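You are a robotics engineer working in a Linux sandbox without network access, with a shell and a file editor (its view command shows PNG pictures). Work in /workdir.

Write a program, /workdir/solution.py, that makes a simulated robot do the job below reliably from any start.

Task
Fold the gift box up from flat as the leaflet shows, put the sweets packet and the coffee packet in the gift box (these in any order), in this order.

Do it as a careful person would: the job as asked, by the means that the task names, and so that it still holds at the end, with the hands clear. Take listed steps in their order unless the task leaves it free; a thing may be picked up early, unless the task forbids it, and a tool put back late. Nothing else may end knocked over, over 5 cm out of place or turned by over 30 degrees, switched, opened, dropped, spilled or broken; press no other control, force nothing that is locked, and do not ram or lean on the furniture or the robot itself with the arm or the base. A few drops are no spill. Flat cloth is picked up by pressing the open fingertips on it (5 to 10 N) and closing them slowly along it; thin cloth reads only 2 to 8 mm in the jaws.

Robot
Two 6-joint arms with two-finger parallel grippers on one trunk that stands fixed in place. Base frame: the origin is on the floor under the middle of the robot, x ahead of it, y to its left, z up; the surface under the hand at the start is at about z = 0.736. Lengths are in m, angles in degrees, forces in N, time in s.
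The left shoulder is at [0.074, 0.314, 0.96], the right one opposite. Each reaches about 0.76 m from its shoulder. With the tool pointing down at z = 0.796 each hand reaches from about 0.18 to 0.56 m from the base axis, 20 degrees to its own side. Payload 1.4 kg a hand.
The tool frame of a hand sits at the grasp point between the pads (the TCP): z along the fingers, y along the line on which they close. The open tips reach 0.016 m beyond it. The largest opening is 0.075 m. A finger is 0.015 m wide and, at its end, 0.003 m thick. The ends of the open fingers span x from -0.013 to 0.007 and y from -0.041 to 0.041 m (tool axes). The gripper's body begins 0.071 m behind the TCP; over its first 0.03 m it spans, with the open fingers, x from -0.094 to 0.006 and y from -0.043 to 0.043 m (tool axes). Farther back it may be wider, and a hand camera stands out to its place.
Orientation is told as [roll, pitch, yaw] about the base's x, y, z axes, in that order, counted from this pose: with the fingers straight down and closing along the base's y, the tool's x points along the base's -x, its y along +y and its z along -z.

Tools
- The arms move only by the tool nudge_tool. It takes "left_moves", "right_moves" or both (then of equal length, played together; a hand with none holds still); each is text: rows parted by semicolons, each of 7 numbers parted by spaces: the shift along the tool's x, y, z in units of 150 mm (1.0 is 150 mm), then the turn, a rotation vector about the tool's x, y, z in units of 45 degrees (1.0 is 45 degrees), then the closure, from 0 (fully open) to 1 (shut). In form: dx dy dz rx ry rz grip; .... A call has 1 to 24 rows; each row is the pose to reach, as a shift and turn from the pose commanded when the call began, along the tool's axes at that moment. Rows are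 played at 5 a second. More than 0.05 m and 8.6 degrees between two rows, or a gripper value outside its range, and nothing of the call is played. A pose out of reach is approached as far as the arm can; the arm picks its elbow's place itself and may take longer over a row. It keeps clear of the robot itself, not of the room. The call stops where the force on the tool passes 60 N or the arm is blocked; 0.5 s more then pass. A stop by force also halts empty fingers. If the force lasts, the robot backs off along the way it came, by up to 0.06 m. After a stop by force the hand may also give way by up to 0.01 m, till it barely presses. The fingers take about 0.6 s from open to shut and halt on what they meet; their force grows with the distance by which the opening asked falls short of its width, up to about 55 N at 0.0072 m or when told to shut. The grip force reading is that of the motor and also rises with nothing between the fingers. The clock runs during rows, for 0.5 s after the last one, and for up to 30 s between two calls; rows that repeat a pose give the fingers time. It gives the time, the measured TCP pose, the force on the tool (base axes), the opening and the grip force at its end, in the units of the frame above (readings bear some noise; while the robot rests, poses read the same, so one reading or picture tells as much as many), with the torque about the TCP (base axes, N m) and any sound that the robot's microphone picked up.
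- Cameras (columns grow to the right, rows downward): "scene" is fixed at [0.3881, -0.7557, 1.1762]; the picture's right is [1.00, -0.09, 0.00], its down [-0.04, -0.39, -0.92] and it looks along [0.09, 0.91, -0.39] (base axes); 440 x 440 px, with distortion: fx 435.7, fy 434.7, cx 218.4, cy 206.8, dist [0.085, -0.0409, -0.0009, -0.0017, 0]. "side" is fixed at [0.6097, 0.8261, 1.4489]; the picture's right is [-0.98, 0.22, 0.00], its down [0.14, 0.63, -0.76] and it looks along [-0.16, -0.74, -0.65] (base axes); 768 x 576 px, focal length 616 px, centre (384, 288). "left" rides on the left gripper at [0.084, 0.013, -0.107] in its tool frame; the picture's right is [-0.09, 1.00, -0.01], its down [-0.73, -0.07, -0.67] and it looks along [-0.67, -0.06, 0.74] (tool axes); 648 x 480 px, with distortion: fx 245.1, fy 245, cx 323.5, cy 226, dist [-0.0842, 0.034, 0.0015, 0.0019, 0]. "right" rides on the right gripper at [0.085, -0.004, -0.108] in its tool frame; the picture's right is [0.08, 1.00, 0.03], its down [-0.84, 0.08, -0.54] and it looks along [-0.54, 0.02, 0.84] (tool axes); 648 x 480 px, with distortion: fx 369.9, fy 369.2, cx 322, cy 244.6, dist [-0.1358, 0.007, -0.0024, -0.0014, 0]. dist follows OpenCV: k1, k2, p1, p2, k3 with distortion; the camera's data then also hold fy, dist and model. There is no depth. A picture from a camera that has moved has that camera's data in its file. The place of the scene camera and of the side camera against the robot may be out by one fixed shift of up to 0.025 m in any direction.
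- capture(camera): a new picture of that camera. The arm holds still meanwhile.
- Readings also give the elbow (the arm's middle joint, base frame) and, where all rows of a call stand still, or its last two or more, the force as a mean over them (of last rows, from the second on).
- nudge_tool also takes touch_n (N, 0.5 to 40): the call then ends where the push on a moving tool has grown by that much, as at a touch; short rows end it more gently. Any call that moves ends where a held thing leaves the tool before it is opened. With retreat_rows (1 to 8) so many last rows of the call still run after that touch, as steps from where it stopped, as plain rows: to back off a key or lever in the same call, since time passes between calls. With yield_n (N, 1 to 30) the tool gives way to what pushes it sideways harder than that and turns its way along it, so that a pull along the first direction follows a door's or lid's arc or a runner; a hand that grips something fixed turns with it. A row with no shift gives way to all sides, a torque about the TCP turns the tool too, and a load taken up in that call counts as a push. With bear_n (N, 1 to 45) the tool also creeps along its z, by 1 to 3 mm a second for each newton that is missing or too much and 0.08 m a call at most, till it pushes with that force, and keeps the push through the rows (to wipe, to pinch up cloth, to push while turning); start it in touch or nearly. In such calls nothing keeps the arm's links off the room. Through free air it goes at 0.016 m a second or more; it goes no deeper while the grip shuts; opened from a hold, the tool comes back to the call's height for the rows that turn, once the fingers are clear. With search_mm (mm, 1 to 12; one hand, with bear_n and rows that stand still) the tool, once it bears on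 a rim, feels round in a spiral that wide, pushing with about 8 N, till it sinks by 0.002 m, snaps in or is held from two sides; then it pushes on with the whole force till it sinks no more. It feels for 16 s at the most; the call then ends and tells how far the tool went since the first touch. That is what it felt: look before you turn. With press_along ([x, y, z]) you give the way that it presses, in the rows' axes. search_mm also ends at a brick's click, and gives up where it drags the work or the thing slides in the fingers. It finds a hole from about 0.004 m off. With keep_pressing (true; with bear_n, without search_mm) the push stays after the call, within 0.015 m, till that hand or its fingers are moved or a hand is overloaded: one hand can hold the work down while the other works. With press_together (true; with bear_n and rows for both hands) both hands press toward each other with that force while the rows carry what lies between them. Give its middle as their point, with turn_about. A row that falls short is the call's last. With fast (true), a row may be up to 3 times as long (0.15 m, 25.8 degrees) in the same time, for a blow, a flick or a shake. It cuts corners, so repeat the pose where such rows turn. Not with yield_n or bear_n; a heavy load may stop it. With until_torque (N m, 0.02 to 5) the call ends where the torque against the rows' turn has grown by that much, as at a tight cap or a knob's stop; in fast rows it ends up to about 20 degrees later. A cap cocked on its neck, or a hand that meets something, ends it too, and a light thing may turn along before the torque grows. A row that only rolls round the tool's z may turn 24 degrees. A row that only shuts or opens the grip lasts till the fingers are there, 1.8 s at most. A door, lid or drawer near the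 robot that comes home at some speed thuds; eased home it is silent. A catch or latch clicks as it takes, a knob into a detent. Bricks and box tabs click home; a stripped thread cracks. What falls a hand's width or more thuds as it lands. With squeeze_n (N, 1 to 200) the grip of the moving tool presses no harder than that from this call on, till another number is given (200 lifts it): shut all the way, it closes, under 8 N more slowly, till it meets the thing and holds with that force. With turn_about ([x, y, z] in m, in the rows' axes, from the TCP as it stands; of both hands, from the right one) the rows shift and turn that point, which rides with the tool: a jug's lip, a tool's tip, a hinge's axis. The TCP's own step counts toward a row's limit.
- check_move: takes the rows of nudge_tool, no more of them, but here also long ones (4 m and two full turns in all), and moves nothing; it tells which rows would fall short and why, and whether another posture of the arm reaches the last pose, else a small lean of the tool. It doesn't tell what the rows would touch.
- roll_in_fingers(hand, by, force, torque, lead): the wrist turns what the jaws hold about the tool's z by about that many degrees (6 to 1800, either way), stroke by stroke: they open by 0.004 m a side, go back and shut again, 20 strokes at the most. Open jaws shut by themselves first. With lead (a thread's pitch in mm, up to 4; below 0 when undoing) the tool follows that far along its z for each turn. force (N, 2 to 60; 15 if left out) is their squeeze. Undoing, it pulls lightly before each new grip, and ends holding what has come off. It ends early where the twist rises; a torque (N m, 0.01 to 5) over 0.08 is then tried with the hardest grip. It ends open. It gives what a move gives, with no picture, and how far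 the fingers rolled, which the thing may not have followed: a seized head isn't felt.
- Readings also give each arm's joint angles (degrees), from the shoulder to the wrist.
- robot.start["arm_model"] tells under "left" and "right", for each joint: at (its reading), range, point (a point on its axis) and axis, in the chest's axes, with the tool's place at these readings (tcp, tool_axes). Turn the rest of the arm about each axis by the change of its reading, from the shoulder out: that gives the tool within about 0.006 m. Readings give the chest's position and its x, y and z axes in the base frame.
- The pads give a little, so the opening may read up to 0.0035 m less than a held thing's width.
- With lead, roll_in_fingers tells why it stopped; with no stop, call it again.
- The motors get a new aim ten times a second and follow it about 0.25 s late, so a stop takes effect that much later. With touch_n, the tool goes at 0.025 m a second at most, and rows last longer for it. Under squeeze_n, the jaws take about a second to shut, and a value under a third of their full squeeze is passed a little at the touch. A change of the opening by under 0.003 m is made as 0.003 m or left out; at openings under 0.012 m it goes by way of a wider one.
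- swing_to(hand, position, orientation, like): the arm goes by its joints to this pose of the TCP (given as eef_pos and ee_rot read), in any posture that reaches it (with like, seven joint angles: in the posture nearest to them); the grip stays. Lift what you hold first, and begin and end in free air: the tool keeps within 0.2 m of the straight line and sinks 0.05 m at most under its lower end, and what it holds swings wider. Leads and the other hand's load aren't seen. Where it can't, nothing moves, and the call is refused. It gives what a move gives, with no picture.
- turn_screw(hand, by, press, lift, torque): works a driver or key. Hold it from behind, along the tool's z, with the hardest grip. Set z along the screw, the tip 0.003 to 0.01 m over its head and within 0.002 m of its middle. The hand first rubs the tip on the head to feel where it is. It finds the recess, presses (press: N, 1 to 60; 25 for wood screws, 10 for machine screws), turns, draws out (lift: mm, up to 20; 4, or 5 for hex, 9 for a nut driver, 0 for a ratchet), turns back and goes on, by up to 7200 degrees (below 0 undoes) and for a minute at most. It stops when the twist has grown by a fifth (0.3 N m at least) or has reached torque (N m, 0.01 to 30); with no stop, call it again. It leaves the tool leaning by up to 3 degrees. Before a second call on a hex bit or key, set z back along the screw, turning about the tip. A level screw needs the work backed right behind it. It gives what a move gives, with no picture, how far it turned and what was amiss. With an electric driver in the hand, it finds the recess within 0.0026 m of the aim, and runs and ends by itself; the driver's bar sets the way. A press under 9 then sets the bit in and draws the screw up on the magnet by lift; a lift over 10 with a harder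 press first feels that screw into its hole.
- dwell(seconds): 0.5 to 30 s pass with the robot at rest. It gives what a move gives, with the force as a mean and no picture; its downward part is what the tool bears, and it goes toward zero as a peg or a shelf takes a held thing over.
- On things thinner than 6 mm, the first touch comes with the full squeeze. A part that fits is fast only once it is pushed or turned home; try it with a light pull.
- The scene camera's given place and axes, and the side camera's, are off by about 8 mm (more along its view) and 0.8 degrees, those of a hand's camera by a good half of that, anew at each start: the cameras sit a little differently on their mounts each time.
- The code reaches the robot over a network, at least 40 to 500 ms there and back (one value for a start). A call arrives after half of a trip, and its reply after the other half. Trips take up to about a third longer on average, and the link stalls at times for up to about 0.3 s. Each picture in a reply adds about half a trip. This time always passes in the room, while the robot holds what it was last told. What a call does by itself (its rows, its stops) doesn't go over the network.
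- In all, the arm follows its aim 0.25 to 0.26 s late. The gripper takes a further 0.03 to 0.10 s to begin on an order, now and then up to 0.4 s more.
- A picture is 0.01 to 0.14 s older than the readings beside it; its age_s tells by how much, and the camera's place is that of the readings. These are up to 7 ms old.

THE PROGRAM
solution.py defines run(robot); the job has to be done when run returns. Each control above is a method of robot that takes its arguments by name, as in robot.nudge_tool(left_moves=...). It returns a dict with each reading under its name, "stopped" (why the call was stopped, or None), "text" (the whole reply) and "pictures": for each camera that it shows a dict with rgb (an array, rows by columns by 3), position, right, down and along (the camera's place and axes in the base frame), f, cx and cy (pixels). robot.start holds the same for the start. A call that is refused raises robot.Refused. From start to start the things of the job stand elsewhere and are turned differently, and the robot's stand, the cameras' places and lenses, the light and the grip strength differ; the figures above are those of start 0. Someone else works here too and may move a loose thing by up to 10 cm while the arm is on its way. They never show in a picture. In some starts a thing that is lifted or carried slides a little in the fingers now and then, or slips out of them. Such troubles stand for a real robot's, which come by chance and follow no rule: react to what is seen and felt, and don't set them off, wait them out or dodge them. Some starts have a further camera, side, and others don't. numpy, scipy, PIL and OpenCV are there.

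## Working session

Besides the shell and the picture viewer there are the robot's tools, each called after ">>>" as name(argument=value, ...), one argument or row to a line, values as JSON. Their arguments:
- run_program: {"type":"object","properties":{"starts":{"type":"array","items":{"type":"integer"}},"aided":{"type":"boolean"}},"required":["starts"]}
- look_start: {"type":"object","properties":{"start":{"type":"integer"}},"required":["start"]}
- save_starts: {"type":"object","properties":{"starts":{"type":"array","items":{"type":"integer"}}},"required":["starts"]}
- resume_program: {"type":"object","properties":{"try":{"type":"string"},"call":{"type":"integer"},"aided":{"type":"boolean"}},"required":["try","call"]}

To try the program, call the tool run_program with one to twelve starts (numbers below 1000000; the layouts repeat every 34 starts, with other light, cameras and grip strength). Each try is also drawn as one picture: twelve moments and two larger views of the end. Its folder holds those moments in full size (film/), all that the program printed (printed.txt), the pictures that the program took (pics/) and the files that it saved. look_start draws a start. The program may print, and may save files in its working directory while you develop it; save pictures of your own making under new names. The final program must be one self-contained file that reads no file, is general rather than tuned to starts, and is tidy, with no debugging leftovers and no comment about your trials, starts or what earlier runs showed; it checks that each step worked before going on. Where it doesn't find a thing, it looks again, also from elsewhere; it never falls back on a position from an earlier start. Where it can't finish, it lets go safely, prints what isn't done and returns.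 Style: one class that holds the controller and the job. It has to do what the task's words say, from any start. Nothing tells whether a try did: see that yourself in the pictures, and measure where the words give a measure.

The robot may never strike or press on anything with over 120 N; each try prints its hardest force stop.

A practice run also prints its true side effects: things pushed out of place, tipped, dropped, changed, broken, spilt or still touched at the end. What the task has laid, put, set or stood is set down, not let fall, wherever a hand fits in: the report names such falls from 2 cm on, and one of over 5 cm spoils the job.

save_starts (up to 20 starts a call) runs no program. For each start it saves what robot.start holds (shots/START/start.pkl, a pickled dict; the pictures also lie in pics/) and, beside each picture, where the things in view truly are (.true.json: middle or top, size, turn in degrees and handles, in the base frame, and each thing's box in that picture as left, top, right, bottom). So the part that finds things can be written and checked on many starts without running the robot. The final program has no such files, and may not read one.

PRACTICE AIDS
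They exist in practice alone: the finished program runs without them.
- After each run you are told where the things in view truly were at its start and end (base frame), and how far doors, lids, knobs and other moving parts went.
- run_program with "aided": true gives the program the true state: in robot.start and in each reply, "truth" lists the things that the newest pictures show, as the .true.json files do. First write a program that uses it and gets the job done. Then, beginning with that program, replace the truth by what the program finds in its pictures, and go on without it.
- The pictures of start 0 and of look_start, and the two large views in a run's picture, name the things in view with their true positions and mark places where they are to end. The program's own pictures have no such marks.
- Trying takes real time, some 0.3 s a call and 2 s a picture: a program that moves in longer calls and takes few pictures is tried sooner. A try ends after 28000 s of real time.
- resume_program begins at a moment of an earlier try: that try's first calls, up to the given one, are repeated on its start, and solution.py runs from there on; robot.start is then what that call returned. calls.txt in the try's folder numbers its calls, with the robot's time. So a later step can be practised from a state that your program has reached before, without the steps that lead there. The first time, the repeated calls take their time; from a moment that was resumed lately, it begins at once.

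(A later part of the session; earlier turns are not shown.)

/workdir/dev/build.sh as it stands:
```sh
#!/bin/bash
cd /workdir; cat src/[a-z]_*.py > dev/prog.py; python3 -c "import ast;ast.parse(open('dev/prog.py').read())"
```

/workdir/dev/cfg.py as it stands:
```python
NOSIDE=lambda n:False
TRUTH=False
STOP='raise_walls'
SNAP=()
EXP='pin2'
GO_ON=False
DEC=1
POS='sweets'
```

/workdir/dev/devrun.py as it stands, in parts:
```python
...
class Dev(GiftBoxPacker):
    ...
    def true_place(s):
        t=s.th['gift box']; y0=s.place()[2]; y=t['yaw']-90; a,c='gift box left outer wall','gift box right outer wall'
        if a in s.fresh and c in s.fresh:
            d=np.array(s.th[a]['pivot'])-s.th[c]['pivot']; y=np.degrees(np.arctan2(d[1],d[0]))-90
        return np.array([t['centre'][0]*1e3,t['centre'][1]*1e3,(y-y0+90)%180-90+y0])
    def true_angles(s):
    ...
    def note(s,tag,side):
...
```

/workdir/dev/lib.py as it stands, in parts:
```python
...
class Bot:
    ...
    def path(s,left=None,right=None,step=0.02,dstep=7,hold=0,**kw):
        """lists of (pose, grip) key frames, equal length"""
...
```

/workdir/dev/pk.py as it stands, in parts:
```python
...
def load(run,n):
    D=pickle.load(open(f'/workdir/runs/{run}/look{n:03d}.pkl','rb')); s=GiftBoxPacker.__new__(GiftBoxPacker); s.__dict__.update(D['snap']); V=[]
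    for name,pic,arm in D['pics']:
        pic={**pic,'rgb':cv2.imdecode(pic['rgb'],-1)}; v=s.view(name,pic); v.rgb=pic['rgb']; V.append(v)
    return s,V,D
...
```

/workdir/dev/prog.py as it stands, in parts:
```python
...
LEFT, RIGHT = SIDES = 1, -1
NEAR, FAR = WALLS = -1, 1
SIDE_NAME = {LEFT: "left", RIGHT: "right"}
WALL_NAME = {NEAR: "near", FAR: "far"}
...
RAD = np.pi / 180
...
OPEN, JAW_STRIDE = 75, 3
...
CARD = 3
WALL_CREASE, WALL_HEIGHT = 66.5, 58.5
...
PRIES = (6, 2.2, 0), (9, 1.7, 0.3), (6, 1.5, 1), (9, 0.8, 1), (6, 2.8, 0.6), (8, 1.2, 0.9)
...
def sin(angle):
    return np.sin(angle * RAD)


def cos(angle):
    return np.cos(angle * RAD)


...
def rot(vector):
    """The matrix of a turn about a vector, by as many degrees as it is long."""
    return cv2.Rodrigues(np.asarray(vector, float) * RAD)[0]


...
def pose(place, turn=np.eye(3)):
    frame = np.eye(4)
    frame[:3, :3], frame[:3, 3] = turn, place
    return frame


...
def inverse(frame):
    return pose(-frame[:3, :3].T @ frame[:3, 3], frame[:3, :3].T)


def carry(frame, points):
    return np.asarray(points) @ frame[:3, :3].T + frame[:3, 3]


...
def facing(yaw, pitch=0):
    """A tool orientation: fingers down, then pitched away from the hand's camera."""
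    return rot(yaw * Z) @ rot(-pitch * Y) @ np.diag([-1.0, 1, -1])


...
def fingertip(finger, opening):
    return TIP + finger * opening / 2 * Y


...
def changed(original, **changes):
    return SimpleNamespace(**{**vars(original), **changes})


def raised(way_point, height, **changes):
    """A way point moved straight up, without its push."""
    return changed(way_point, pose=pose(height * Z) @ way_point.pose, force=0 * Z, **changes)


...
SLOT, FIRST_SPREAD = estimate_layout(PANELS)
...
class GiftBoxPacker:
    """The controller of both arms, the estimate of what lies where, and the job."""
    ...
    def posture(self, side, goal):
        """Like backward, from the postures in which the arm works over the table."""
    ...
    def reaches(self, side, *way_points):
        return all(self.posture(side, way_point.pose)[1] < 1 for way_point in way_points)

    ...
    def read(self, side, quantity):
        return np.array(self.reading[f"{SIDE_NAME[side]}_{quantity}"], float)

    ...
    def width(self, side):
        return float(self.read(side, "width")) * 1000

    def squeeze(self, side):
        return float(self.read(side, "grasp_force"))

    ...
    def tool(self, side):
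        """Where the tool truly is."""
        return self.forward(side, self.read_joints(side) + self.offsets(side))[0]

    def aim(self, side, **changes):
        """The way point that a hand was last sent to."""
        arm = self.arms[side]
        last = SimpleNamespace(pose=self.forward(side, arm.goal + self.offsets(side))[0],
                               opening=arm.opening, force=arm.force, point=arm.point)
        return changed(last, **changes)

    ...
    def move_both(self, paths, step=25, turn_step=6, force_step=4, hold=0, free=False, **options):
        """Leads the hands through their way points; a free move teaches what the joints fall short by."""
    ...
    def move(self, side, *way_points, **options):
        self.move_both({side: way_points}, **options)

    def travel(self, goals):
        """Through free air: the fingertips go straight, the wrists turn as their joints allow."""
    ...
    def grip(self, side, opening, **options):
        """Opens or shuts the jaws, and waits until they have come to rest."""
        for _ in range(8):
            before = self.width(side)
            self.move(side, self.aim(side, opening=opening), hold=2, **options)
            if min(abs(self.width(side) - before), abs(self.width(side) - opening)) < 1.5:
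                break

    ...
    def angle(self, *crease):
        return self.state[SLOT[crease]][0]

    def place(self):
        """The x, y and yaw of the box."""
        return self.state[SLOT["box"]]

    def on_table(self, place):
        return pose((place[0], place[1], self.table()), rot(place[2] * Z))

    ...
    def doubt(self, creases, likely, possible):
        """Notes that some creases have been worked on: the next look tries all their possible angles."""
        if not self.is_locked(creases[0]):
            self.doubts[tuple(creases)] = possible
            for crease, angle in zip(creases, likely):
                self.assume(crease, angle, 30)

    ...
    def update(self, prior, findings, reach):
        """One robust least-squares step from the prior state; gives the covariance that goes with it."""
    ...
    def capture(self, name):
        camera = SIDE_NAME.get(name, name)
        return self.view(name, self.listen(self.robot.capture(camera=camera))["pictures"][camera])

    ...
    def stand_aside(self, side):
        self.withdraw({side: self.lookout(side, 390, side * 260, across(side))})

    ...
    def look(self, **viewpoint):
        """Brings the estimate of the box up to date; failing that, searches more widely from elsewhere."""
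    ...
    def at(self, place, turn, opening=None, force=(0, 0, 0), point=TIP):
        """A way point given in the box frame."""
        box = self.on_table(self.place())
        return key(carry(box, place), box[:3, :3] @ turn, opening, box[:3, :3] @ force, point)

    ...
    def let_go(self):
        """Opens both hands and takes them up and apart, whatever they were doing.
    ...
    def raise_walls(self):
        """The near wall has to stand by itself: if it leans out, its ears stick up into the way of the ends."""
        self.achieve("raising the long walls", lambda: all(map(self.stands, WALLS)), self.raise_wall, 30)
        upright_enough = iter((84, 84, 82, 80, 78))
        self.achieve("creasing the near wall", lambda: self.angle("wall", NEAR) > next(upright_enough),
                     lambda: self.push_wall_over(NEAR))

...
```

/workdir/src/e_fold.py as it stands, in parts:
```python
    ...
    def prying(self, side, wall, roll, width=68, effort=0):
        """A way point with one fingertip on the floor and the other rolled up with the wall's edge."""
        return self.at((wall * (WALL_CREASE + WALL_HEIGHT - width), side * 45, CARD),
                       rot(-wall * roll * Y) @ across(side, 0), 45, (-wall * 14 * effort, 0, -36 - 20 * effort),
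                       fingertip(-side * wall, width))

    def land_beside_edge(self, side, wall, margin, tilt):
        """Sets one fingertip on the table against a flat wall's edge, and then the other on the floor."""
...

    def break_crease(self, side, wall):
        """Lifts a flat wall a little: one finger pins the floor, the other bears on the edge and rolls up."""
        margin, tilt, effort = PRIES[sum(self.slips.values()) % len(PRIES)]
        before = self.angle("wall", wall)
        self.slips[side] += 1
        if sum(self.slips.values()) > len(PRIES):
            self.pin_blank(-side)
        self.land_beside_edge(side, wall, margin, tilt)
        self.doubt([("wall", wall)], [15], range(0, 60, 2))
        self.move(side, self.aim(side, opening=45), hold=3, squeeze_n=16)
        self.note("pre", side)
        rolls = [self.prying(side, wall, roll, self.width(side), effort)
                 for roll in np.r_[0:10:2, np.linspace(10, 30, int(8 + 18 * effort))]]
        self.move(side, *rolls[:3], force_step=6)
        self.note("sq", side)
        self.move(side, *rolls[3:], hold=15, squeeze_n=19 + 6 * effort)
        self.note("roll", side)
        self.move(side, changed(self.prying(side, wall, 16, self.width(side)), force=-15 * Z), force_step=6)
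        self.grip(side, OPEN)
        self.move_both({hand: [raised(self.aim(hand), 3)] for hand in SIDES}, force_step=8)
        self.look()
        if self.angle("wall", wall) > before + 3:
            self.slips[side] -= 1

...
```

```bash
cd /workdir && cp tmp/src_163/e_fold.py src/e_fold.py && dev/build.sh && cat >> dev/exp.py <<'E'

def rpry(s,side,wall,F,P,ramp,margin=6,tilt=2.2,y=45):
    o=f'>>> {side} {wall} F{F} P{P} '
    A=lambda:f"a{s.true_angles()['wall',wall]:.0f}w{s.width(side):.0f}g{s.squeeze(side):.0f}F{s.read(side,'force')[2]:.0f}m{(s.true_place()+s.err-s.place())[0]:.0f} "
    s.stand_aside(-side)
    s.land_beside_edge(side,wall,margin,tilt)
    s.doubt([("wall", wall)], [15], range(0, 60, 2))
    s.move(side, s.aim(side, opening=45), hold=3, squeeze_n=16); o+='pre:'+A()
    R=s.on_table(s.place())[:3,:3]; w=s.width(side)
    K=lambda r:changed(s.prying(side,wall,r,w),force=R@(-wall*F,0,-P))
    s.move(side,K(0),K(2),K(4),force_step=6); o+='4:'+A(); last=4
    for r,S in ramp:
        if s.width(side)<47 and s.squeeze(side)<3: break
        s.move(side,*map(K,np.arange(last+1,r+.1)),squeeze_n=S,hold=15*(r==ramp[-1][0])); last=r; o+=f'{r}/{S}:'+A()
    s.move(side,changed(s.prying(side, wall, min(16,last), s.width(side)), force=-15 * Z), force_step=6)
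    s.grip(side, OPEN)
    s.move(side,raised(s.aim(side), 3), force_step=8)
    s.log(o); s.look()
def ramp1(s):
    r1=((7,15),(10,16),(12,19),(14,22),(17,26),(20,30),(24,35),(29,40))
    r2=((7,20),(9,22),(11,25),(13,28),(16,32),(20,36),(24,40),(29,40))
    for a in ((LEFT,FAR,4,52,r1),(LEFT,FAR,4,52,r2),(LEFT,NEAR,4,52,r1),(LEFT,NEAR,4,52,r2)):
        if s.angle('wall',a[1])>14: continue
        try: rpry(s,*a)
        except RuntimeError as e: s.log('ERR',e); s.let_go(); s.look()
E
sed -i "s/^EXP=.*/EXP='ramp1'/" dev/cfg.py
```

```text
(no output)
```

>>> resume_program(
  try="166_start252",
  call=87,
  aided=true,
)

```text
start 252: the program ran to its end; ended at 230 s after 75 calls; force stops 0; side effects: none; picture: runs/170_start252/film.png
truly, at the start (base frame, m): gift box middle [0.437, 0.045, 0.75], turned -106.0 degrees; sweets packet middle [0.256, 0.36, 0.763], turned -143.0 degrees; gift box inside top [0.441, 0.044, 0.752], turned -106.0 degrees; coffee packet middle [0.495, -0.343, 0.766], turned -29.0 degrees; gift box left front ear middle [0.383, 0.201, 0.75], turned to 0.0 degrees (shut 90.0, open 0.0); gift box front wall middle [0.345, 0.071, 0.75], turned to 0.0 degrees (shut 90.0, open 0.0); gift box left outer wall middle [0.474, 0.178, 0.75], turned to 0.0 degrees (shut 90.0, open 0.0); gift box left wall top middle [0.483, 0.209, 0.75], turned to 0.0 degrees (shut 90.0, open 0.0); gift box left inner wall middle [0.492, 0.24, 0.75], turned to 0.0 degrees (shut 90.0, open 0.0); gift box left back ear middle [0.564, 0.15, 0.75], turned to 0.0 degrees (shut 90.0, open 0.0); gift box right front ear middle [0.31, -0.059, 0.75], turned to 0.0 degrees (shut 90.0, open 0.0); gift box back wall middle [0.529, 0.02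, 0.75], turned to 0.0 degrees (shut 90.0, open 0.0); gift box right outer wall middle [0.4, -0.087, 0.75], turned to 0.0 degrees (shut 90.0, open 0.0); gift box right inner wall middle [0.383, -0.149, 0.75], turned to 0.0 degrees (shut 90.0, open 0.0); gift box right wall top middle [0.391, -0.118, 0.75], turned to 0.0 degrees (shut 90.0, open 0.0); gift box right back ear middle [0.492, -0.11, 0.75], turned to 0.0 degrees (shut 90.0, open 0.0)
truly, at the end (base frame, m): gift box middle [0.399, 0.062, 0.75], turned -106.0 degrees; sweets packet middle [0.256, 0.36, 0.763], turned -143.0 degrees; gift box inside top [0.403, 0.06, 0.752], turned -106.0 degrees; coffee packet middle [0.45, -0.366, 0.766], turned 1.0 degrees; gift box left inner wall middle [0.455, 0.255, 0.75], turned to -0.0 degrees (shut 90.0, open 0.0); gift box right inner wall middle [0.343, -0.132, 0.751], turned to 0.0 degrees (shut 90.0, open 0.0); gift box left wall top middle [0.446, 0.225, 0.75], turned to -0.0 degrees (shut 90.0, open 0.0); gift box right wall top middle [0.352, -0.102, 0.75], turned to -0.0 degrees (shut 90.0, open 0.0); gift box left front ear middle [0.346, 0.217, 0.75], turned to 0.1 degrees (shut 90.0, open 0.0); gift box right back ear middle [0.452, -0.094, 0.75], turned to 0.0 degrees (shut 90.0, open 0.0); gift box right outer wall middle [0.361, -0.071, 0.75], turned to 0.1 degrees (shut 90.0, open 0.0); gift box left outer wall middle [0.437, 0.194, 0.75], turned to 0.1 degrees (shut 90.0, open 0.0); gift box right front ear middle [0.271, -0.042, 0.75], turned to 0.0 degrees (shut 90.0, open 0.0); gift box left back ear middle [0.527, 0.165, 0.75], turned to 0.1 degrees (shut 90.0, open 0.0); gift box back wall middle [0.491, 0.035, 0.75], turned to 0.0 degrees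 (shut 90.0, open 0.0); gift box front wall middle [0.307, 0.088, 0.75], turned to 0.0 degrees (shut 90.0, open 0.0)
truly, parts that move: gift box left front ear turns from 90 (shut) to 0 (open) degrees: 0 at the start, 0 to 0.1 on the way, 0.1 at the end; gift box front wall turns from 90 (shut) to 0 (open) degrees: 0 at the start, 0 to 12.2 on the way, 0 at the end; gift box left outer wall turns from 90 (shut) to 0 (open) degrees: 0 at the start, 0 to 0.1 on the way, 0.1 at the end; gift box left wall top turns from 90 (shut) to 0 (open) degrees: 0 at the start, 0 to 0 on the way, -0 at the end; gift box left inner wall turns from 90 (shut) to 0 (open) degrees: 0 at the start, 0 to 0 on the way, -0 at the end; gift box left back ear turns from 90 (shut) to 0 (open) degrees: 0 at the start, 0 to 0.1 on the way, 0.1 at the end; gift box right front ear turns from 90 (shut) to 0 (open) degrees: 0 at the start, 0 to 0 on the way, 0 at the end; gift box back wall turns from 90 (shut) to 0 (open) degrees: 0 at the start, 0 to 12.2 on the way, 0 at the end
```

```bash
cd /workdir && cat runs/170_start252/log.txt | grep -v "tilt\|slid" | cut -c1-330
```

```text
resumed 110.6 111.4
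cams ['scene', 'side']
>>> 1 1 F4 P52 pre:a0w67g10F26m1 4:a6w66g13F36m0 7/15:a9w66g12F36m0 10/16:a0w45g0F33m1 
look16 139s q0.91 [395,62,-16] W[0,0] err[-7,2,0] z-2
>>> 1 1 F4 P52 pre:a0w72g12F30m0 4:a7w71g9F36m0 7/20:a11w69g14F36m0 9/22:a12w56g20F34m0 11/25:a0w46g0F33m1 
look17 170s q0.90 [394,63,-16] W[0,1] err[-7,3,0] z-2
>>> 1 -1 F4 P52 pre:a0w71g11F25m-1 4:a8w71g16F46m-1 7/15:a11w70g13F42m-1 10/16:a0w50g0F41m-1 12/19:a0w44g0F39m-2 
look18 200s q0.91 [390,66,-16] W[0,1] err[-7,3,0] z-2
>>> 1 -1 F4 P52 pre:a0w66g10F23m2 4:a7w65g9F43m2 7/20:a10w63g14F42m2 9/22:a12w56g22F42m2 11/25:a0w44g0F41m2 
look19 229s q0.91 [392,65,-16] W[1,1] err[-7,3,0] z-2
```

```bash
cd /workdir && cat >> dev/exp.py <<'E'
def ramp2(s):
    r1=((6,19),(7,19),(8,19),(9,19),(10,19),(11,19),(12,19),(13,20),(14,21),(16,22),(18,24),(21,27),(24,31),(29,35))
    r2=((6,21),(7,21),(8,21),(9,21),(10,22),(11,22),(12,22),(13,23),(14,24),(16,26),(18,28),(21,31),(24,35),(29,40))
    for a in ((LEFT,FAR,4,52,r1),(LEFT,FAR,6,52,r2),(LEFT,NEAR,4,52,r1),(LEFT,NEAR,7,52,r2)):
        if s.angle('wall',a[1])>14: continue
        try: rpry(s,*a)
        except RuntimeError as e: s.log('ERR',e); s.let_go(); s.look()
E
sed -i "s/^EXP=.*/EXP='ramp2'/" dev/cfg.py
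```

```text
(no output)
```

>>> resume_program(
  try="166_start252",
  call=87,
  aided=true,
)

```text
start 252: the program ran to its end; ended at 242 s after 90 calls; force stops 0; side effects: none; picture: runs/171_start252/film.png
truly, at the start (base frame, m): gift box middle [0.437, 0.045, 0.75], turned -106.0 degrees; sweets packet middle [0.256, 0.36, 0.763], turned -143.0 degrees; gift box inside top [0.441, 0.044, 0.752], turned -106.0 degrees; coffee packet middle [0.495, -0.343, 0.766], turned -29.0 degrees; gift box left front ear middle [0.383, 0.201, 0.75], turned to 0.0 degrees (shut 90.0, open 0.0); gift box front wall middle [0.345, 0.071, 0.75], turned to 0.0 degrees (shut 90.0, open 0.0); gift box left outer wall middle [0.474, 0.178, 0.75], turned to 0.0 degrees (shut 90.0, open 0.0); gift box left wall top middle [0.483, 0.209, 0.75], turned to 0.0 degrees (shut 90.0, open 0.0); gift box left inner wall middle [0.492, 0.24, 0.75], turned to 0.0 degrees (shut 90.0, open 0.0); gift box left back ear middle [0.564, 0.15, 0.75], turned to 0.0 degrees (shut 90.0, open 0.0); gift box right front ear middle [0.31, -0.059, 0.75], turned to 0.0 degrees (shut 90.0, open 0.0); gift box back wall middle [0.529, 0.02, 0.75], turned to 0.0 degrees (shut 90.0, open 0.0); gift box right outer wall middle [0.4, -0.087, 0.75], turned to 0.0 degrees (shut 90.0, open 0.0); gift box right inner wall middle [0.383, -0.149, 0.75], turned to 0.0 degrees (shut 90.0, open 0.0); gift box right wall top middle [0.391, -0.118, 0.75], turned to 0.0 degrees (shut 90.0, open 0.0); gift box right back ear middle [0.492, -0.11, 0.75], turned to 0.0 degrees (shut 90.0, open 0.0)
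truly, at the end (base frame, m): gift box middle [0.397, 0.059, 0.75], turned -107.0 degrees; sweets packet middle [0.256, 0.36, 0.763], turned -143.0 degrees; gift box inside top [0.401, 0.058, 0.752], turned -107.0 degrees; coffee packet middle [0.45, -0.366, 0.766], turned 1.0 degrees; gift box left inner wall middle [0.455, 0.252, 0.75], turned to -0.0 degrees (shut 90.0, open 0.0); gift box right inner wall middle [0.339, -0.134, 0.75], turned to -0.0 degrees (shut 90.0, open 0.0); gift box left wall top middle [0.446, 0.222, 0.75], turned to 0.0 degrees (shut 90.0, open 0.0); gift box right wall top middle [0.348, -0.103, 0.75], turned to -0.0 degrees (shut 90.0, open 0.0); gift box left front ear middle [0.346, 0.216, 0.75], turned to 0.0 degrees (shut 90.0, open 0.0); gift box right back ear middle [0.448, -0.097, 0.75], turned to 0.1 degrees (shut 90.0, open 0.0); gift box right outer wall middle [0.357, -0.072, 0.75], turned to 0.1 degrees (shut 90.0, open 0.0); gift box left outer wall middle [0.437, 0.191, 0.75], turned to 0.0 degrees (shut 90.0, open 0.0); gift box right front ear middle [0.268, -0.042, 0.75], turned to 0.1 degrees (shut 90.0, open 0.0); gift box left back ear middle [0.526, 0.161, 0.75], turned to 0.2 degrees (shut 90.0, open 0.0); gift box back wall middle [0.489, 0.032, 0.75], turned to 0.0 degrees (shut 90.0, open 0.0); gift box front wall middle [0.305, 0.087, 0.75], turned to 0.0 degrees (shut 90.0, open 0.0)
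truly, parts that move: gift box left front ear turns from 90 (shut) to 0 (open) degrees: 0 at the start, 0 to 0 on the way, 0 at the end; gift box front wall turns from 90 (shut) to 0 (open) degrees: 0 at the start, 0 to 13.3 on the way, 0 at the end; gift box left outer wall turns from 90 (shut) to 0 (open) degrees: 0 at the start, 0 to 0.1 on the way, 0 at the end; gift box left wall top turns from 90 (shut) to 0 (open) degrees: 0 at the start, 0 to 0 on the way, 0 at the end; gift box left inner wall turns from 90 (shut) to 0 (open) degrees: 0 at the start, 0 to 0 on the way, -0 at the end; gift box left back ear turns from 90 (shut) to 0 (open) degrees: 0 at the start, 0 to 0.2 on the way, 0.2 at the end; gift box right front ear turns from 90 (shut) to 0 (open) degrees: 0 at the start, 0 to 0.1 on the way, 0.1 at the end; gift box back wall turns from 90 (shut) to 0 (open) degrees: 0 at the start, 0 to 14.3 on the way, 0 at the end
```

```bash
cd /workdir && cat runs/171_start252/log.txt | grep -v "tilt\|slid" | cut -c1-430
```

```text
resumed 110.6 111.4
cams ['scene', 'side']
>>> 1 1 F4 P52 pre:a-0w71g10F27m1 4:a7w71g15F37m1 6/19:a10w68g13F36m1 7/19:a11w65g12F34m1 8/19:a12w59g11F34m1 9/19:a13w56g14F34m1 10/19:a0w52g0F34m1 11/19:a0w45g0F33m1 
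look16 142s q0.91 [388,64,-16] W[0,1] err[-7,3,0] z-2
>>> 1 1 F6 P52 pre:a0w69g12F29m1 4:a7w69g11F36m1 6/21:a9w67g14F36m1 7/21:a10w63g12F36m1 8/21:a12w56g15F32m1 9/21:a12w55g17F33m1 10/22:a13w55g22F33m1 11/22:a14w55g21F34m1 12/22:a14w55g21F33m1 13/23:a13w55g17F28m1 14/24:a0w46g0F32m1 
look17 178s q0.91 [388,64,-16] W[0,0] err[-6,3,0] z-2
>>> 1 -1 F4 P52 pre:a0w71g11F25m-1 4:a8w71g16F44m0 6/19:a10w69g14F42m0 7/19:a12w66g11F34m0 8/19:a12w59g11F36m0 9/19:a12w57g17F37m0 10/19:a0w46g0F34m-1 
look18 209s q0.91 [388,64,-16] W[1,0] err[-8,4,0] z-2
>>> 1 -1 F7 P52 pre:a0w69g10F24m0 4:a8w69g15F43m0 6/21:a10w68g16F42m0 7/21:a11w64g13F35m0 8/21:a12w60g13F35m0 9/21:a13w57g17F34m0 10/22:a13w57g22F34m0 11/22:a0w46g0F33m-1 
look19 241s q0.91 [390,62,-17] W[1,0] err[-7,3,0] z-2
```

```bash
cd /workdir; grep -n -A32 "def scoop\|def raise_end\|def lift_end" src/e_fold.py | head -70; cat dev/coll.py | head -30
```

```text
250:    def raise_end(self, side, bent):
251-        """Tips the box to get a finger under its end flap, and pushes the outer wall upright.
252-
253-        A straight flap is first swung up by its end, until it stays raised enough to reach the outer wall.
254-        """
255-        held, under = self.aim(-side), 160 if bent else 215
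256-        self.travel({side: self.at_end(side, 280, 90, 55)})
257-        self.move_both({-side: [raised(held, 35)], side: [self.at_end(side, 255, 12, 55)]}, free=True)
258-        self.follow_holder()
259-        self.move(side, self.at_end(side, under, 6, 55), step=12)
260-        self.move_both({-side: [held], side: [self.at_end(side, under - 10, 28, 55)]}, step=8)
261-        self.note("lift", side)
262-        if not bent:
263-            self.push(side, *(self.at_end(side, *spot, 55) for spot in ((185, 60), (152, 82), (128, 88))),
264-                      step=10, hold=10)
265-            self.note("swung", side)
266-            self.push(side, *(self.at_end(side, *spot, 55) for spot in ((165, 72), (195, 40), (160, 17))), step=12)
267-            self.note("back", side)
268-        self.push(side, self.at_end(side, 146, 29, 55), self.at_end(side, 130, 41, 55),
269-                  self.at_end(side, END_CREASE, 44, 55, force=(-3, 0)), step=8, hold=15)
270-        self.note("upright", side)
271-
272-    def rolling(self, side, bend):
273-        """A way point with one finger on the inner wall, bent over so far, and one backing the outer wall."""
274-        out = END_CREASE - END_TOP * sin(bend / 2) - 41 * sin(bend) + CARD * cos(bend)
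275-        height = CARD / 2 + END_HEIGHT + END_TOP * cos(bend / 2) + 41 * cos(bend) + CARD * sin(bend)
276-        lean = np.interp(bend, (0, 90, 130), (45, 25, 0))
277-        return self.at_end(side, out, height, lean, (117 - out) / cos(lean),
278-                           (-2.5 * cos(bend), -2.5 * sin(bend)), finger=-1)
279-
280-    def roll_straight_end(self, side):
281-        self.push(side, self.at_end(side, 118, 60, 50), self.at_end(side, 120, 97, 45), step=10)
282-        self.push(side, *(self.rolling(side, bend) for bend in np.arange(0, 136, 3.75)), hold=4)
from ctl import *
import re
KIN={h:Kin(AM[h]) for h in HANDS}
def caps(h,M,g,q,p):
    """capsules (a,b,r) of one arm"""
    _,J,P=KIN[h].fk(q,True); X=J[3:].T; t=lambda *v:tf(M,A(v,float)); w=0.0375*(1-g); C=[]
    for s in(-1,1):
        C+=[(t(-0.003,s*w,0.01),t(-0.003,s*(w+p[0]),-0.07),p[1]),(t(-0.003,s*w,0.0),t(p[2],s*(w+p[3]),p[4]),p[5])]
        C+=[(t(p[6],s*p[7],p[8]),t(p[9],s*p[7],p[8]),p[10])]
    C+=[(t(-0.046,0,p[11]),t(-0.046,0,p[12]),p[13]),(t(-0.02,0,-0.12),t(p[14],0,p[15]),p[16]),(t(p[17],0,p[18]),t(p[17],0,p[18]+1e-4),p[19])]
    n=np.cross(X[3],X[4]); w5=P[4]
    C+=[(w5+X[4]*p[20],w5+X[4]*p[21],p[22]),(P[3]+X[3]*p[23],P[3]-X[3]*p[23],p[24]),(P[3],w5,p[25]),(P[2]+n*0,P[3],p[26])]
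    return A([c[0] for c in C]),A([c[1] for c in C]),A([c[2] for c in C])
def segd(a,b,c,d):
    a=a[:,None];u=(b[:,None]-a);c=c[None];v=d[None]-c;w=a-c
    uu=(u*u).sum(-1);vv=(v*v).sum(-1);uv=(u*v).sum(-1);uw=(u*w).sum(-1);vw=(v*w).sum(-1)
    s=np.clip((uv*vw-vv*uw)/(uu*vv-uv**2+1e-14),0,1); t=np.clip((uv*s+vw)/vv,0,1); s=np.clip((uv*t-uw)/uu,0,1)
    return np.linalg.norm(w+u*s[...,None]-v*t[...,None],axis=-1)
P0=A([0.008,0.008,-0.08,0.006,-0.07,0.008,-0.085,0.03,-0.087,0.0,0.012,-0.10,-0.17,0.03,0.07,-0.11,0.006,0.088,-0.112,0.018,-0.03,0.03,0.034,0.02,0.034,0.03,0.03])
try: PF=np.load('/workdir/dev/coll.npy')
except Exception: PF=P0
def gap(S,p=None,full=False):
    p=PF if p is None else p
    a,b,r=caps('left',*S['left'],p); c,d,s=caps('right',*S['right'],p); D=segd(a,b,c,d)-r[:,None]-s[None]
    return (D.min(),np.unravel_index(D.argmin(),D.shape)) if full else D.min()
if __name__=='__main__':
    from scipy.optimize import least_squares
    D=pickle.load(open('/workdir/runs/019_start29/coll.pkl','rb')); E=[]
    for e in D:
        m=re.findall(r'\(row (\d+): ([^;]*); short by ([\d.]+)',e['text'])
```

```bash
cd /workdir && grep -n -A9 "def at_end" src/e_fold.py; grep -n -A28 "def fold_ear(" src/e_fold.py; cat >> dev/exp.py <<'E'

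def under(s,side,wall,y,angle=0,lean=55,radius=42,press=0,lift=0):
    place=(wall*(WALL_CREASE+radius*cos(angle)),side*y,radius*sin(angle)+CARD*(angle==0)+lift)
    return s.at(place,rot(-side*lean*X)@facing(0),OPEN,-press*Z,fingertip(side,OPEN))
E
cat > tmp/reach_under.py <<'E'
import sys,pickle; sys.path.insert(0,'/workdir/dev')
import prog; from prog import *
import exp, coll
s=GiftBoxPacker.__new__(GiftBoxPacker); s.__dict__.update(pickle.load(open('/workdir/tmp/state.pkl','rb')))
def S(side,k):
    q,m=s.posture(side,k.pose); M=k.pose.copy(); M[:3,3]/=1000; return (M,0,q*RAD),m
for place in ((390,62,-16),(390,0,0),(390,60,0),(390,-60,0),(425,60,0),(390,60,20),(450,100,0),(390,60,-35)):
    s.state[SLOT['box']]=place; o=str(place)
    for side,wall in product(SIDES,WALLS):
        g=[];ms=[]
        for r,y,a in((6,190,0),(6,95,0),(28,95,40)):
            A,ma=S(side,s.prying(side,wall,r)); B,mb=S(-side,exp.under(s,-side,wall,y,a)); ms.append(max(mb,ma))
            g.append(coll.gap({SIDE_NAME[side]:A,SIDE_NAME[-side]:B})*1000)
        o+=f"  {SIDE_NAME[side][0]}{WALL_NAME[wall][0].upper()} miss{max(ms):.0f} gap{min(g):.0f}"
    print(o)
E
python3 tmp/reach_under.py
```

```text
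240:    def at_end(self, side, out, height, lean, opening=0, force=(0, 0), finger=1):
241-        """A way point for the outer (1) or inner (-1) fingertip, the hand leaning out over the end."""
242-        return self.at((3 * max(0, lean - 45) - 8, side * out, height), rot(-side * lean * X) @ facing(0), opening,
243-                       (0, side * force[0], force[1]), fingertip(side * finger, opening))
244-
245-    def doubt_end(self, side):
246-        shapes = (0, 0), (20, 25), (20, 55), (18, 82), (55, 10), (55, 35), (50, 60), (90, 5)
247-        self.doubt([(part, side) for part in ("outer", "top", "inner")], (90, 75, 103),
248-                   [(outer, *shape) for outer in range(0, 71, 5) for shape in shapes] + [(85, 75, 103), (90, 75, 103)])
249-
222:    def fold_ear(self, wall, side):
223-        """Pushes an ear far round, so that it springs back to stand across the box's end."""
224-        self.hold(-side, wall)
225-        lean = rot(wall * (90 - max(75, self.angle("wall", wall))) * Y)
226-
227-        def behind(angle):
228-            offset = lean @ rot(side * wall * angle * Z) @ (wall * (5 + 8 * abs(sin(angle))), side * 40, 38)
229-            return self.at((wall * WALL_CREASE, side * EAR_CREASE, CARD / 2) + offset, across(side, 22), 0)
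230-
231-        start = self.angle("ear", wall, side) - 25
232-        self.travel({side: raised(behind(start), 50)})
233-        self.doubt([("ear", wall, side)], [88], range(-51, 130, 3))
234-        self.move(side, behind(start), free=True)
235-        self.move(side, *(behind(angle) for angle in np.linspace(start, 155, 18)), hold=18)
236-        self.note("ear", side)
237-        self.move(side, *(behind(angle) for angle in range(145, 55, -15)))
238-        self.look()
239-
240-    def at_end(self, side, out, height, lean, opening=0, force=(0, 0), finger=1):
241-        """A way point for the outer (1) or inner (-1) fingertip, the hand leaning out over the end."""
242-        return self.at((3 * max(0, lean - 45) - 8, side * out, height), rot(-side * lean * X) @ facing(0), opening,
243-                       (0, side * force[0], force[1]), fingertip(side * finger, opening))
244-
245-    def doubt_end(self, side):
246-        shapes = (0, 0), (20, 25), (20, 55), (18, 82), (55, 10), (55, 35), (50, 60), (90, 5)
247-        self.doubt([(part, side) for part in ("outer", "top", "inner")], (90, 75, 103),
248-                   [(outer, *shape) for outer in range(0, 71, 5) for shape in shapes] + [(85, 75, 103), (90, 75, 103)])
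249-
250-    def raise_end(self, side, bent):
(390, 62, -16)  lN miss2 gap13  lF miss0 gap13  rN miss0 gap13  rF miss13 gap13
(390, 0, 0)  lN miss0 gap13  lF miss0 gap13  rN miss0 gap13  rF miss0 gap13
(390, 60, 0)  lN miss0 gap13  lF miss0 gap13  rN miss0 gap13  rF miss0 gap13
(390, -60, 0)  lN miss0 gap13  lF miss0 gap13  rN miss0 gap13  rF miss0 gap13
(425, 60, 0)  lN miss0 gap13  lF miss0 gap13  rN miss4 gap13  rF miss6 gap13
(390, 60, 20)  lN miss0 gap13  lF miss14 gap13  rN miss2 gap13  rF miss3 gap13
(450, 100, 0)  lN miss0 gap13  lF miss1 gap13  rN miss12 gap13  rF miss16 gap13
(390, 60, -35)  lN miss16 gap13  lF miss0 gap13  rN miss8 gap13  rF miss32 gap13
```

```bash
cd /workdir && cat >> dev/exp.py <<'E'

def under(s,side,wall,y,angle=0,lean=55,radius=45,press=0,lift=0):
    place=(wall*(WALL_CREASE+radius*cos(angle)),side*y,max(CARD,radius*sin(angle))+lift)
    return s.at(place,rot(-side*lean*X)@facing(0),45,-press*Z,fingertip(side,45))
def hpry(s,side,wall,effort=0.3,margin=6,tilt=2.2,y=100):
    o=f'>>> {side} {wall} '
    def A():
        T=s.true_angles(); B=carry(inverse(s.on_table(s.place()))@s.tool(-side),s.arms[-side].point)
        return f"a{T['wall',wall]:.0f}e{T['ear',wall,-side]:.0f}w{s.width(side):.0f}g{s.squeeze(side):.0f}F{s.read(side,'force')[2]:.0f}m{np.round(s.true_place()+s.err-s.place()).astype(int).tolist()}B{np.round(B).astype(int).tolist()}\n   "
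    s.stand_aside(-side)
    s.travel({-side:raised(under(s,-side,wall,190),60)})
    s.move(-side,raised(under(s,-side,wall,190),12),step=10,free=True)
    s.land_beside_edge(side,wall,margin,tilt)
    s.doubt([("wall", wall)], [15], range(0, 60, 2)); s.doubt([("ear", wall,-side)], [10], range(0, 60, 3))
    s.move(side, s.aim(side, opening=45), hold=3, squeeze_n=16); o+='pre:'+A()
    w=s.width(side); K=lambda r:s.prying(side,wall,r,w,effort)
    s.move(side,K(0),K(2),K(4),K(6),force_step=6); o+='6:'+A()
    s.move(-side,under(s,-side,wall,190,press=2),under(s,-side,wall,y,press=2),step=6); o+='in:'+A()
    s.robot.capture(camera='scene'); s.robot.capture(camera=SIDE_NAME[-side])
    for rs in (np.arange(7,15),np.arange(15,23),np.arange(23,31)):
        s.move_both({side:[K(r) for r in rs],-side:[under(s,-side,wall,y,1.6*r,press=-4) for r in rs]},hold=15*(rs[-1]==30),squeeze_n=19); o+=f'{rs[-1]}:'+A()
    s.robot.capture(camera='scene'); s.robot.capture(camera=SIDE_NAME[-side])
    s.move(-side,under(s,-side,wall,190,20),step=10); o+='out:'+A()
    s.move(side,changed(s.prying(side, wall, 16, s.width(side)), force=-15 * Z), force_step=6)
    s.grip(side, OPEN)
    s.move(side,raised(s.aim(side), 3), force_step=8)
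    s.log(o); s.look()
def help1(s):
    for a in ((LEFT,FAR),(LEFT,NEAR),(LEFT,FAR),(RIGHT,NEAR)):
        if s.angle('wall',a[1])>14: continue
        try: hpry(s,*a)
        except RuntimeError as e: s.log('ERR',e); s.let_go(); s.look()
E
sed -i "s/^EXP=.*/EXP='help1'/" dev/cfg.py
```

```text
(no output)
```

>>> resume_program(
  try="166_start252",
  call=87,
  aided=true,
)

```text
start 252: the program ran to its end; ended at 288 s after 96 calls; force stops 0; side effects: none; picture: runs/172_start252/film.png
truly, at the start (base frame, m): gift box middle [0.437, 0.045, 0.75], turned -106.0 degrees; sweets packet middle [0.256, 0.36, 0.763], turned -143.0 degrees; gift box inside top [0.441, 0.044, 0.752], turned -106.0 degrees; coffee packet middle [0.495, -0.343, 0.766], turned -29.0 degrees; gift box left front ear middle [0.383, 0.201, 0.75], turned to 0.0 degrees (shut 90.0, open 0.0); gift box front wall middle [0.345, 0.071, 0.75], turned to 0.0 degrees (shut 90.0, open 0.0); gift box left outer wall middle [0.474, 0.178, 0.75], turned to 0.0 degrees (shut 90.0, open 0.0); gift box left wall top middle [0.483, 0.209, 0.75], turned to 0.0 degrees (shut 90.0, open 0.0); gift box left inner wall middle [0.492, 0.24, 0.75], turned to 0.0 degrees (shut 90.0, open 0.0); gift box left back ear middle [0.564, 0.15, 0.75], turned to 0.0 degrees (shut 90.0, open 0.0); gift box right front ear middle [0.31, -0.059, 0.75], turned to 0.0 degrees (shut 90.0, open 0.0); gift box back wall middle [0.529, 0.02, 0.75], turned to 0.0 degrees (shut 90.0, open 0.0); gift box right outer wall middle [0.4, -0.087, 0.75], turned to 0.0 degrees (shut 90.0, open 0.0); gift box right inner wall middle [0.383, -0.149, 0.75], turned to 0.0 degrees (shut 90.0, open 0.0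); gift box right wall top middle [0.391, -0.118, 0.75], turned to 0.0 degrees (shut 90.0, open 0.0); gift box right back ear middle [0.492, -0.11, 0.75], turned to 0.0 degrees (shut 90.0, open 0.0)
truly, at the end (base frame, m): gift box middle [0.397, 0.059, 0.75], turned -110.0 degrees; sweets packet middle [0.256, 0.36, 0.763], turned -143.0 degrees; gift box inside top [0.401, 0.058, 0.752], turned -110.0 degrees; coffee packet middle [0.45, -0.366, 0.766], turned 1.0 degrees; gift box left front ear middle [0.35, 0.207, 0.774], turned to 51.5 degrees (shut 90.0, open 0.0); gift box right back ear middle [0.438, -0.098, 0.761], turned to 1.1 degrees (shut 90.0, open 0.0); gift box right wall top middle [0.34, -0.1, 0.75], turned to -0.0 degrees (shut 90.0, open 0.0); gift box right inner wall middle [0.329, -0.13, 0.751], turned to -0.0 degrees (shut 90.0, open 0.0); gift box right outer wall middle [0.351, -0.07, 0.75], turned to 0.2 degrees (shut 90.0, open 0.0); gift box left inner wall middle [0.465, 0.249, 0.751], turned to -0.0 degrees (shut 90.0, open 0.0); gift box left wall top middle [0.455, 0.219, 0.75], turned to -0.0 degrees (shut 90.0, open 0.0); gift box left outer wall middle [0.444, 0.189, 0.75], turned to 0.2 degrees (shut 90.0, open 0.0); gift box right front ear middle [0.263, -0.035, 0.75], turned to 0.0 degrees (shut 90.0, open 0.0); gift box left back ear middle [0.529, 0.155, 0.761], turned to 0.0 degrees (shut 90.0, open 0.0); gift box back wall middle [0.485, 0.028, 0.761], turned to 22.4 degrees (shut 90.0, open 0.0); gift box front wall middle [0.307, 0.092, 0.75], turned to 0.0 degrees (shut 90.0, open 0.0)
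truly, parts that move: gift box left front ear turns from 90 (shut) to 0 (open) degrees: 0 at the start, 0 to 93.2 on the way, 51.5 at the end; gift box front wall turns from 90 (shut) to 0 (open) degrees: 0 at the start, 0 to 7.4 on the way, 0 at the end; gift box left outer wall turns from 90 (shut) to 0 (open) degrees: 0 at the start, 0 to 2.1 on the way, 0.2 at the end; gift box left wall top turns from 90 (shut) to 0 (open) degrees: 0 at the start, 0 to 0 on the way, -0 at the end; gift box left inner wall turns from 90 (shut) to 0 (open) degrees: 0 at the start, 0 to 0 on the way, -0 at the end; gift box left back ear turns from 90 (shut) to 0 (open) degrees: 0 at the start, 0 to 0 on the way, 0 at the end; gift box right front ear turns from 90 (shut) to 0 (open) degrees: 0 at the start, 0 to 0 on the way, 0 at the end; gift box back wall turns from 90 (shut) to 0 (open) degrees: 0 at the start, 0 to 47.4 on the way, 22.4 at the end
```

```bash
cd /workdir && cat runs/172_start252/log.txt | grep -v "tilt \|slid" | cut -c1-230; ls runs/172_start252/pics/*.png | xargs -n1 basename | tr '\n' ' '
```

```text
resumed 110.6 111.4
cams ['scene', 'side']
   !! stopped in row 8 (left hand): the held thing left the tool; the commanded pose is now the measured one
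>>> 1 1 pre:a-0e0w71g10F27m[1, 0, 0]B[115, -189, 16]
   6:a10e0w70g14F34m[1, 0, 0]B[115, -189, 16]
   in:a10e-0w70g13F36m[1, 1, 0]B[125, -111, 2]
   14:a17e0w57g8F33m[-1, 2, -1]B[121, -102, 18]
   22:a25e0w55g16F29m[-1, 2, -1]B[118, -103, 26]
   30:a33e0w54g16F27m[-3, 4, -2]B[111, -104, 34]
   out:a12e-1w45g0F24m[-1, 4, -2]B[109, -191, 15]
   
look16 163s q0.91 [386,66,-18] W[0,10] err[-7,3,0] z-2
   !! right hand out of reach, approached as far as the arm can: row 4 (row 4: the arm would meet the robot's body; short by 0.006 m and 0.0 degrees)
ERR the robot is in its own way
look17 184s q0.91 [386,66,-18] W[0,10] err[-7,3,0] z-2
>>> 1 1 pre:a12e-0w68g11F28m[0, 0, 0]B[113, -190, 16]
   6:a21e-0w67g11F34m[0, 0, 0]B[113, -190, 16]
   in:a21e1w67g11F35m[0, 0, 0]B[122, -110, 2]
   14:a30e1w54g15F32m[0, 0, -1]B[119, -97, 26]
   22:a38e1w54g17F28m[0, 1, -1]B[115, -97, 33]
   30:a47e1w53g15F28m[0, 1, -1]B[109, -98, 41]
   out:a47e1w52g16F26m[-1, 1, -1]B[107, -190, 12]
   
look18 236s q0.91 [384,68,-19] W[0,19] R[0,2] err[-8,3,0] z-2
>>> -1 -1 pre:a0e0w60g9F27m[5, -1, 1]B[-113, 189, 14]
   6:a7e0w56g14F37m[5, -1, 1]B[-113, 189, 14]
   in:a0e31w45g0F36m[5, -5, 1]B[-113, 103, 5]
   14:a4e38w45g0F37m[6, -7, 0]B[-109, 102, 11]
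   22:a7e55w44g0F36m[8, -9, -1]B[-101, 105, 19]
   30:a0e93w44g0F35m[8, -9, -1]B[-93, 97, 40]
   out:a0e52w44g0F34m[8, -10, -1]B[-107, 192, 15]
   
look19 287s q0.92 [390,61,-20] W[2,20] L[51,0] R[0,2] err[-7,2,0] z-2
107_right.png 121_scene.png 122_right.png 127_scene.png 128_right.png 138_scene.png 139_side.png 140_left.png 141_right.png 151_scene.png 152_side.png 153_left.png 154_right.png 167_scene.png 168_right.png 172_scene.png 173_right.png 182_scene.png 183_side.png 184_left.png 185_right.png 197_scene.png 198_left.png 202_scene.png 203_left.png 211_scene.png 212_side.png 213_left.png 214_right.png 
```

```bash
cd /workdir && python3 - <<'E'
p='src/e_fold.py'; s=open(p).read()
a=s.index('    def break_crease(self, side, wall):'); b=s.index('        self.move(side, changed(self.prying(side, wall, 16, self.width(side))')
s=s[:a]+'''    def beneath(self, side, wall, y, angle=0, lift=-2):
        """A way point with the lower fingertip of a leaning hand under a wall, or under its ear."""
        yaw = np.clip(side * wall * 12 - self.place()[2], -25, 25)
        return self.at((wall * (WALL_CREASE + 41 * cos(angle)), side * y, max(CARD, 41 * sin(angle))),
                       rot(yaw * Z) @ rot(-side * 55 * X) @ facing(0), 40, lift * Z, fingertip(side, 40))

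    def come_to_help(self, side, wall):
        """Brings a hand close to the table just beyond a wall's ear, if it reaches there; tells whether it does."""
        ready = raised(self.beneath(side, wall, 190), 12)
        if not self.reaches(side, ready, self.beneath(side, wall, 100, 30)):
            return False
        self.travel({side: raised(ready, 50)})
        self.move(side, ready, step=10, free=True)
        return True

    def roll_up_alone(self, side, wall, effort):
        rolls = [self.prying(side, wall, roll, self.width(side), effort)
                 for roll in np.r_[0:10:2, np.linspace(10, 30, int(8 + 18 * effort))]]
        self.move(side, *rolls[:3], force_step=6)
        self.note("sq", side)
        self.move(side, *rolls[3:], hold=15, squeeze_n=19 + 6 * effort)
        self.note("roll", side)

    def roll_up_with_help(self, side, wall):
        """One hand lifts the edge just enough for a finger of the other to slide under the wall and bear it."""
        rolls = [self.prying(side, wall, roll, self.width(side), 0.3) for roll in range(31)]
        self.move(side, *rolls[:7:2], force_step=6, squeeze_n=14)
        self.note("sq", side)
        if self.squeeze(side) < 4:
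            return
        self.doubt([("ear", wall, -side)], [10], range(0, 70, 3))
        self.move(-side, self.beneath(-side, wall, 190), self.beneath(-side, wall, 88), step=8)
        self.note("under", -side)
        if self.squeeze(side) > 4:
            lifts = [self.beneath(-side, wall, 88, 2 * roll, 6) for roll in range(7, 31)]
            self.move_both({side: rolls[7:], -side: lifts}, hold=15, squeeze_n=16)
            self.note("lifted", -side)
        self.note("roll", side)
        self.move(-side, self.beneath(-side, wall, 190, 20, 0), step=10)

    def break_crease(self, side, wall):
        """Lifts a flat wall a little: one finger pins the floor, the other bears on the edge and rolls up.

        Once all ways to do that have slipped, the other hand helps in two rounds out of three.
        """
        rounds, way = divmod(sum(self.slips.values()), len(PRIES))
        margin, tilt, effort = PRIES[way]
        before = self.angle("wall", wall)
        self.slips[side] += 1
        helped = rounds % 3 and self.come_to_help(-side, wall)
        self.land_beside_edge(side, wall, margin, tilt)
        self.doubt([("wall", wall)], [15], range(0, 60, 2))
        self.move(side, self.aim(side, opening=45), hold=3, squeeze_n=16)
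        self.note("pre", side)
        if helped:
            self.roll_up_with_help(side, wall)
        else:
            self.roll_up_alone(side, wall, effort)
'''+s[b:]
open(p,'w').write(s)
E
cat >> dev/exp.py <<'E'
def help2(s):
    s.slips={LEFT:3,RIGHT:3}; s.raise_walls()
E
sed -i "s/^EXP=.*/EXP='help2'/" dev/cfg.py; dev/build.sh
```

```text
(no output)
```

>>> resume_program(
  try="166_start252",
  call=87,
  aided=true,
)

```text
start 252: the program ran to its end; ended at 763 s after 318 calls; force stops 0; side effects: none; picture: runs/173_start252/film.png
truly, at the start (base frame, m): gift box middle [0.437, 0.045, 0.75], turned -106.0 degrees; sweets packet middle [0.256, 0.36, 0.763], turned -143.0 degrees; gift box inside top [0.441, 0.044, 0.752], turned -106.0 degrees; coffee packet middle [0.495, -0.343, 0.766], turned -29.0 degrees; gift box left front ear middle [0.383, 0.201, 0.75], turned to 0.0 degrees (shut 90.0, open 0.0); gift box front wall middle [0.345, 0.071, 0.75], turned to 0.0 degrees (shut 90.0, open 0.0); gift box left outer wall middle [0.474, 0.178, 0.75], turned to 0.0 degrees (shut 90.0, open 0.0); gift box left wall top middle [0.483, 0.209, 0.75], turned to 0.0 degrees (shut 90.0, open 0.0); gift box left inner wall middle [0.492, 0.24, 0.75], turned to 0.0 degrees (shut 90.0, open 0.0); gift box left back ear middle [0.564, 0.15, 0.75], turned to 0.0 degrees (shut 90.0, open 0.0); gift box right front ear middle [0.31, -0.059, 0.75], turned to 0.0 degrees (shut 90.0, open 0.0); gift box back wall middle [0.529, 0.02, 0.75], turned to 0.0 degrees (shut 90.0, open 0.0); gift box right outer wall middle [0.4, -0.087, 0.75], turned to 0.0 degrees (shut 90.0, open 0.0); gift box right inner wall middle [0.383, -0.149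, 0.75], turned to 0.0 degrees (shut 90.0, open 0.0); gift box right wall top middle [0.391, -0.118, 0.75], turned to 0.0 degrees (shut 90.0, open 0.0); gift box right back ear middle [0.492, -0.11, 0.75], turned to 0.0 degrees (shut 90.0, open 0.0)
truly, at the end (base frame, m): gift box middle [0.374, -0.072, 0.75], turned -107.0 degrees; sweets packet middle [0.256, 0.36, 0.763], turned -143.0 degrees; gift box inside top [0.378, -0.073, 0.752], turned -107.0 degrees; coffee packet middle [0.45, -0.366, 0.766], turned 1.0 degrees; gift box left front ear middle [0.344, 0.077, 0.779], turned to 17.1 degrees (shut 90.0, open 0.0); gift box left inner wall middle [0.434, 0.12, 0.751], turned to 0.6 degrees (shut 90.0, open 0.0); gift box left wall top middle [0.425, 0.09, 0.751], turned to 0.4 degrees (shut 90.0, open 0.0); gift box right back ear middle [0.423, -0.229, 0.751], turned to 0.4 degrees (shut 90.0, open 0.0); gift box right inner wall middle [0.313, -0.264, 0.75], turned to -0.0 degrees (shut 90.0, open 0.0); gift box right wall top middle [0.323, -0.234, 0.75], turned to 0.0 degrees (shut 90.0, open 0.0); gift box left outer wall middle [0.415, 0.059, 0.75], turned to 0.2 degrees (shut 90.0, open 0.0); gift box right outer wall middle [0.333, -0.203, 0.75], turned to 0.1 degrees (shut 90.0, open 0.0); gift box right front ear middle [0.257, -0.176, 0.774], turned to 0.5 degrees (shut 90.0, open 0.0); gift box left back ear middle [0.504, 0.028, 0.75], turned to 0.0 degrees (shut 90.0, open 0.0); gift box front wall middle [0.296, -0.048, 0.775], turned to 59.3 degrees (shut 90.0, open 0.0); gift box back wall middle [0.465, -0.101, 0.75], turned to 0.0 degrees (shut 90.0, open 0.0)
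truly, parts that move: gift box left front ear turns from 90 (shut) to 0 (open) degrees: 0 at the start, 0 to 41.5 on the way, 17.1 at the end; gift box front wall turns from 90 (shut) to 0 (open) degrees: 0 at the start, 0 to 110.8 on the way, 59.3 at the end; gift box left outer wall turns from 90 (shut) to 0 (open) degrees: 0 at the start, -4.5 to 0.3 on the way, 0.2 at the end; gift box left wall top turns from 90 (shut) to 0 (open) degrees: 0 at the start, 0 to 2.3 on the way, 0.4 at the end; gift box left inner wall turns from 90 (shut) to 0 (open) degrees: 0 at the start, 0 to 1.3 on the way, 0.6 at the end; gift box left back ear turns from 90 (shut) to 0 (open) degrees: 0 at the start, -0.4 to 0.1 on the way, 0 at the end; gift box right front ear turns from 90 (shut) to 0 (open) degrees: 0 at the start, 0 to 1.8 on the way, 0.5 at the end; gift box back wall turns from 90 (shut) to 0 (open) degrees: 0 at the start, -1.4 to 9.5 on the way, 0 at the end
```

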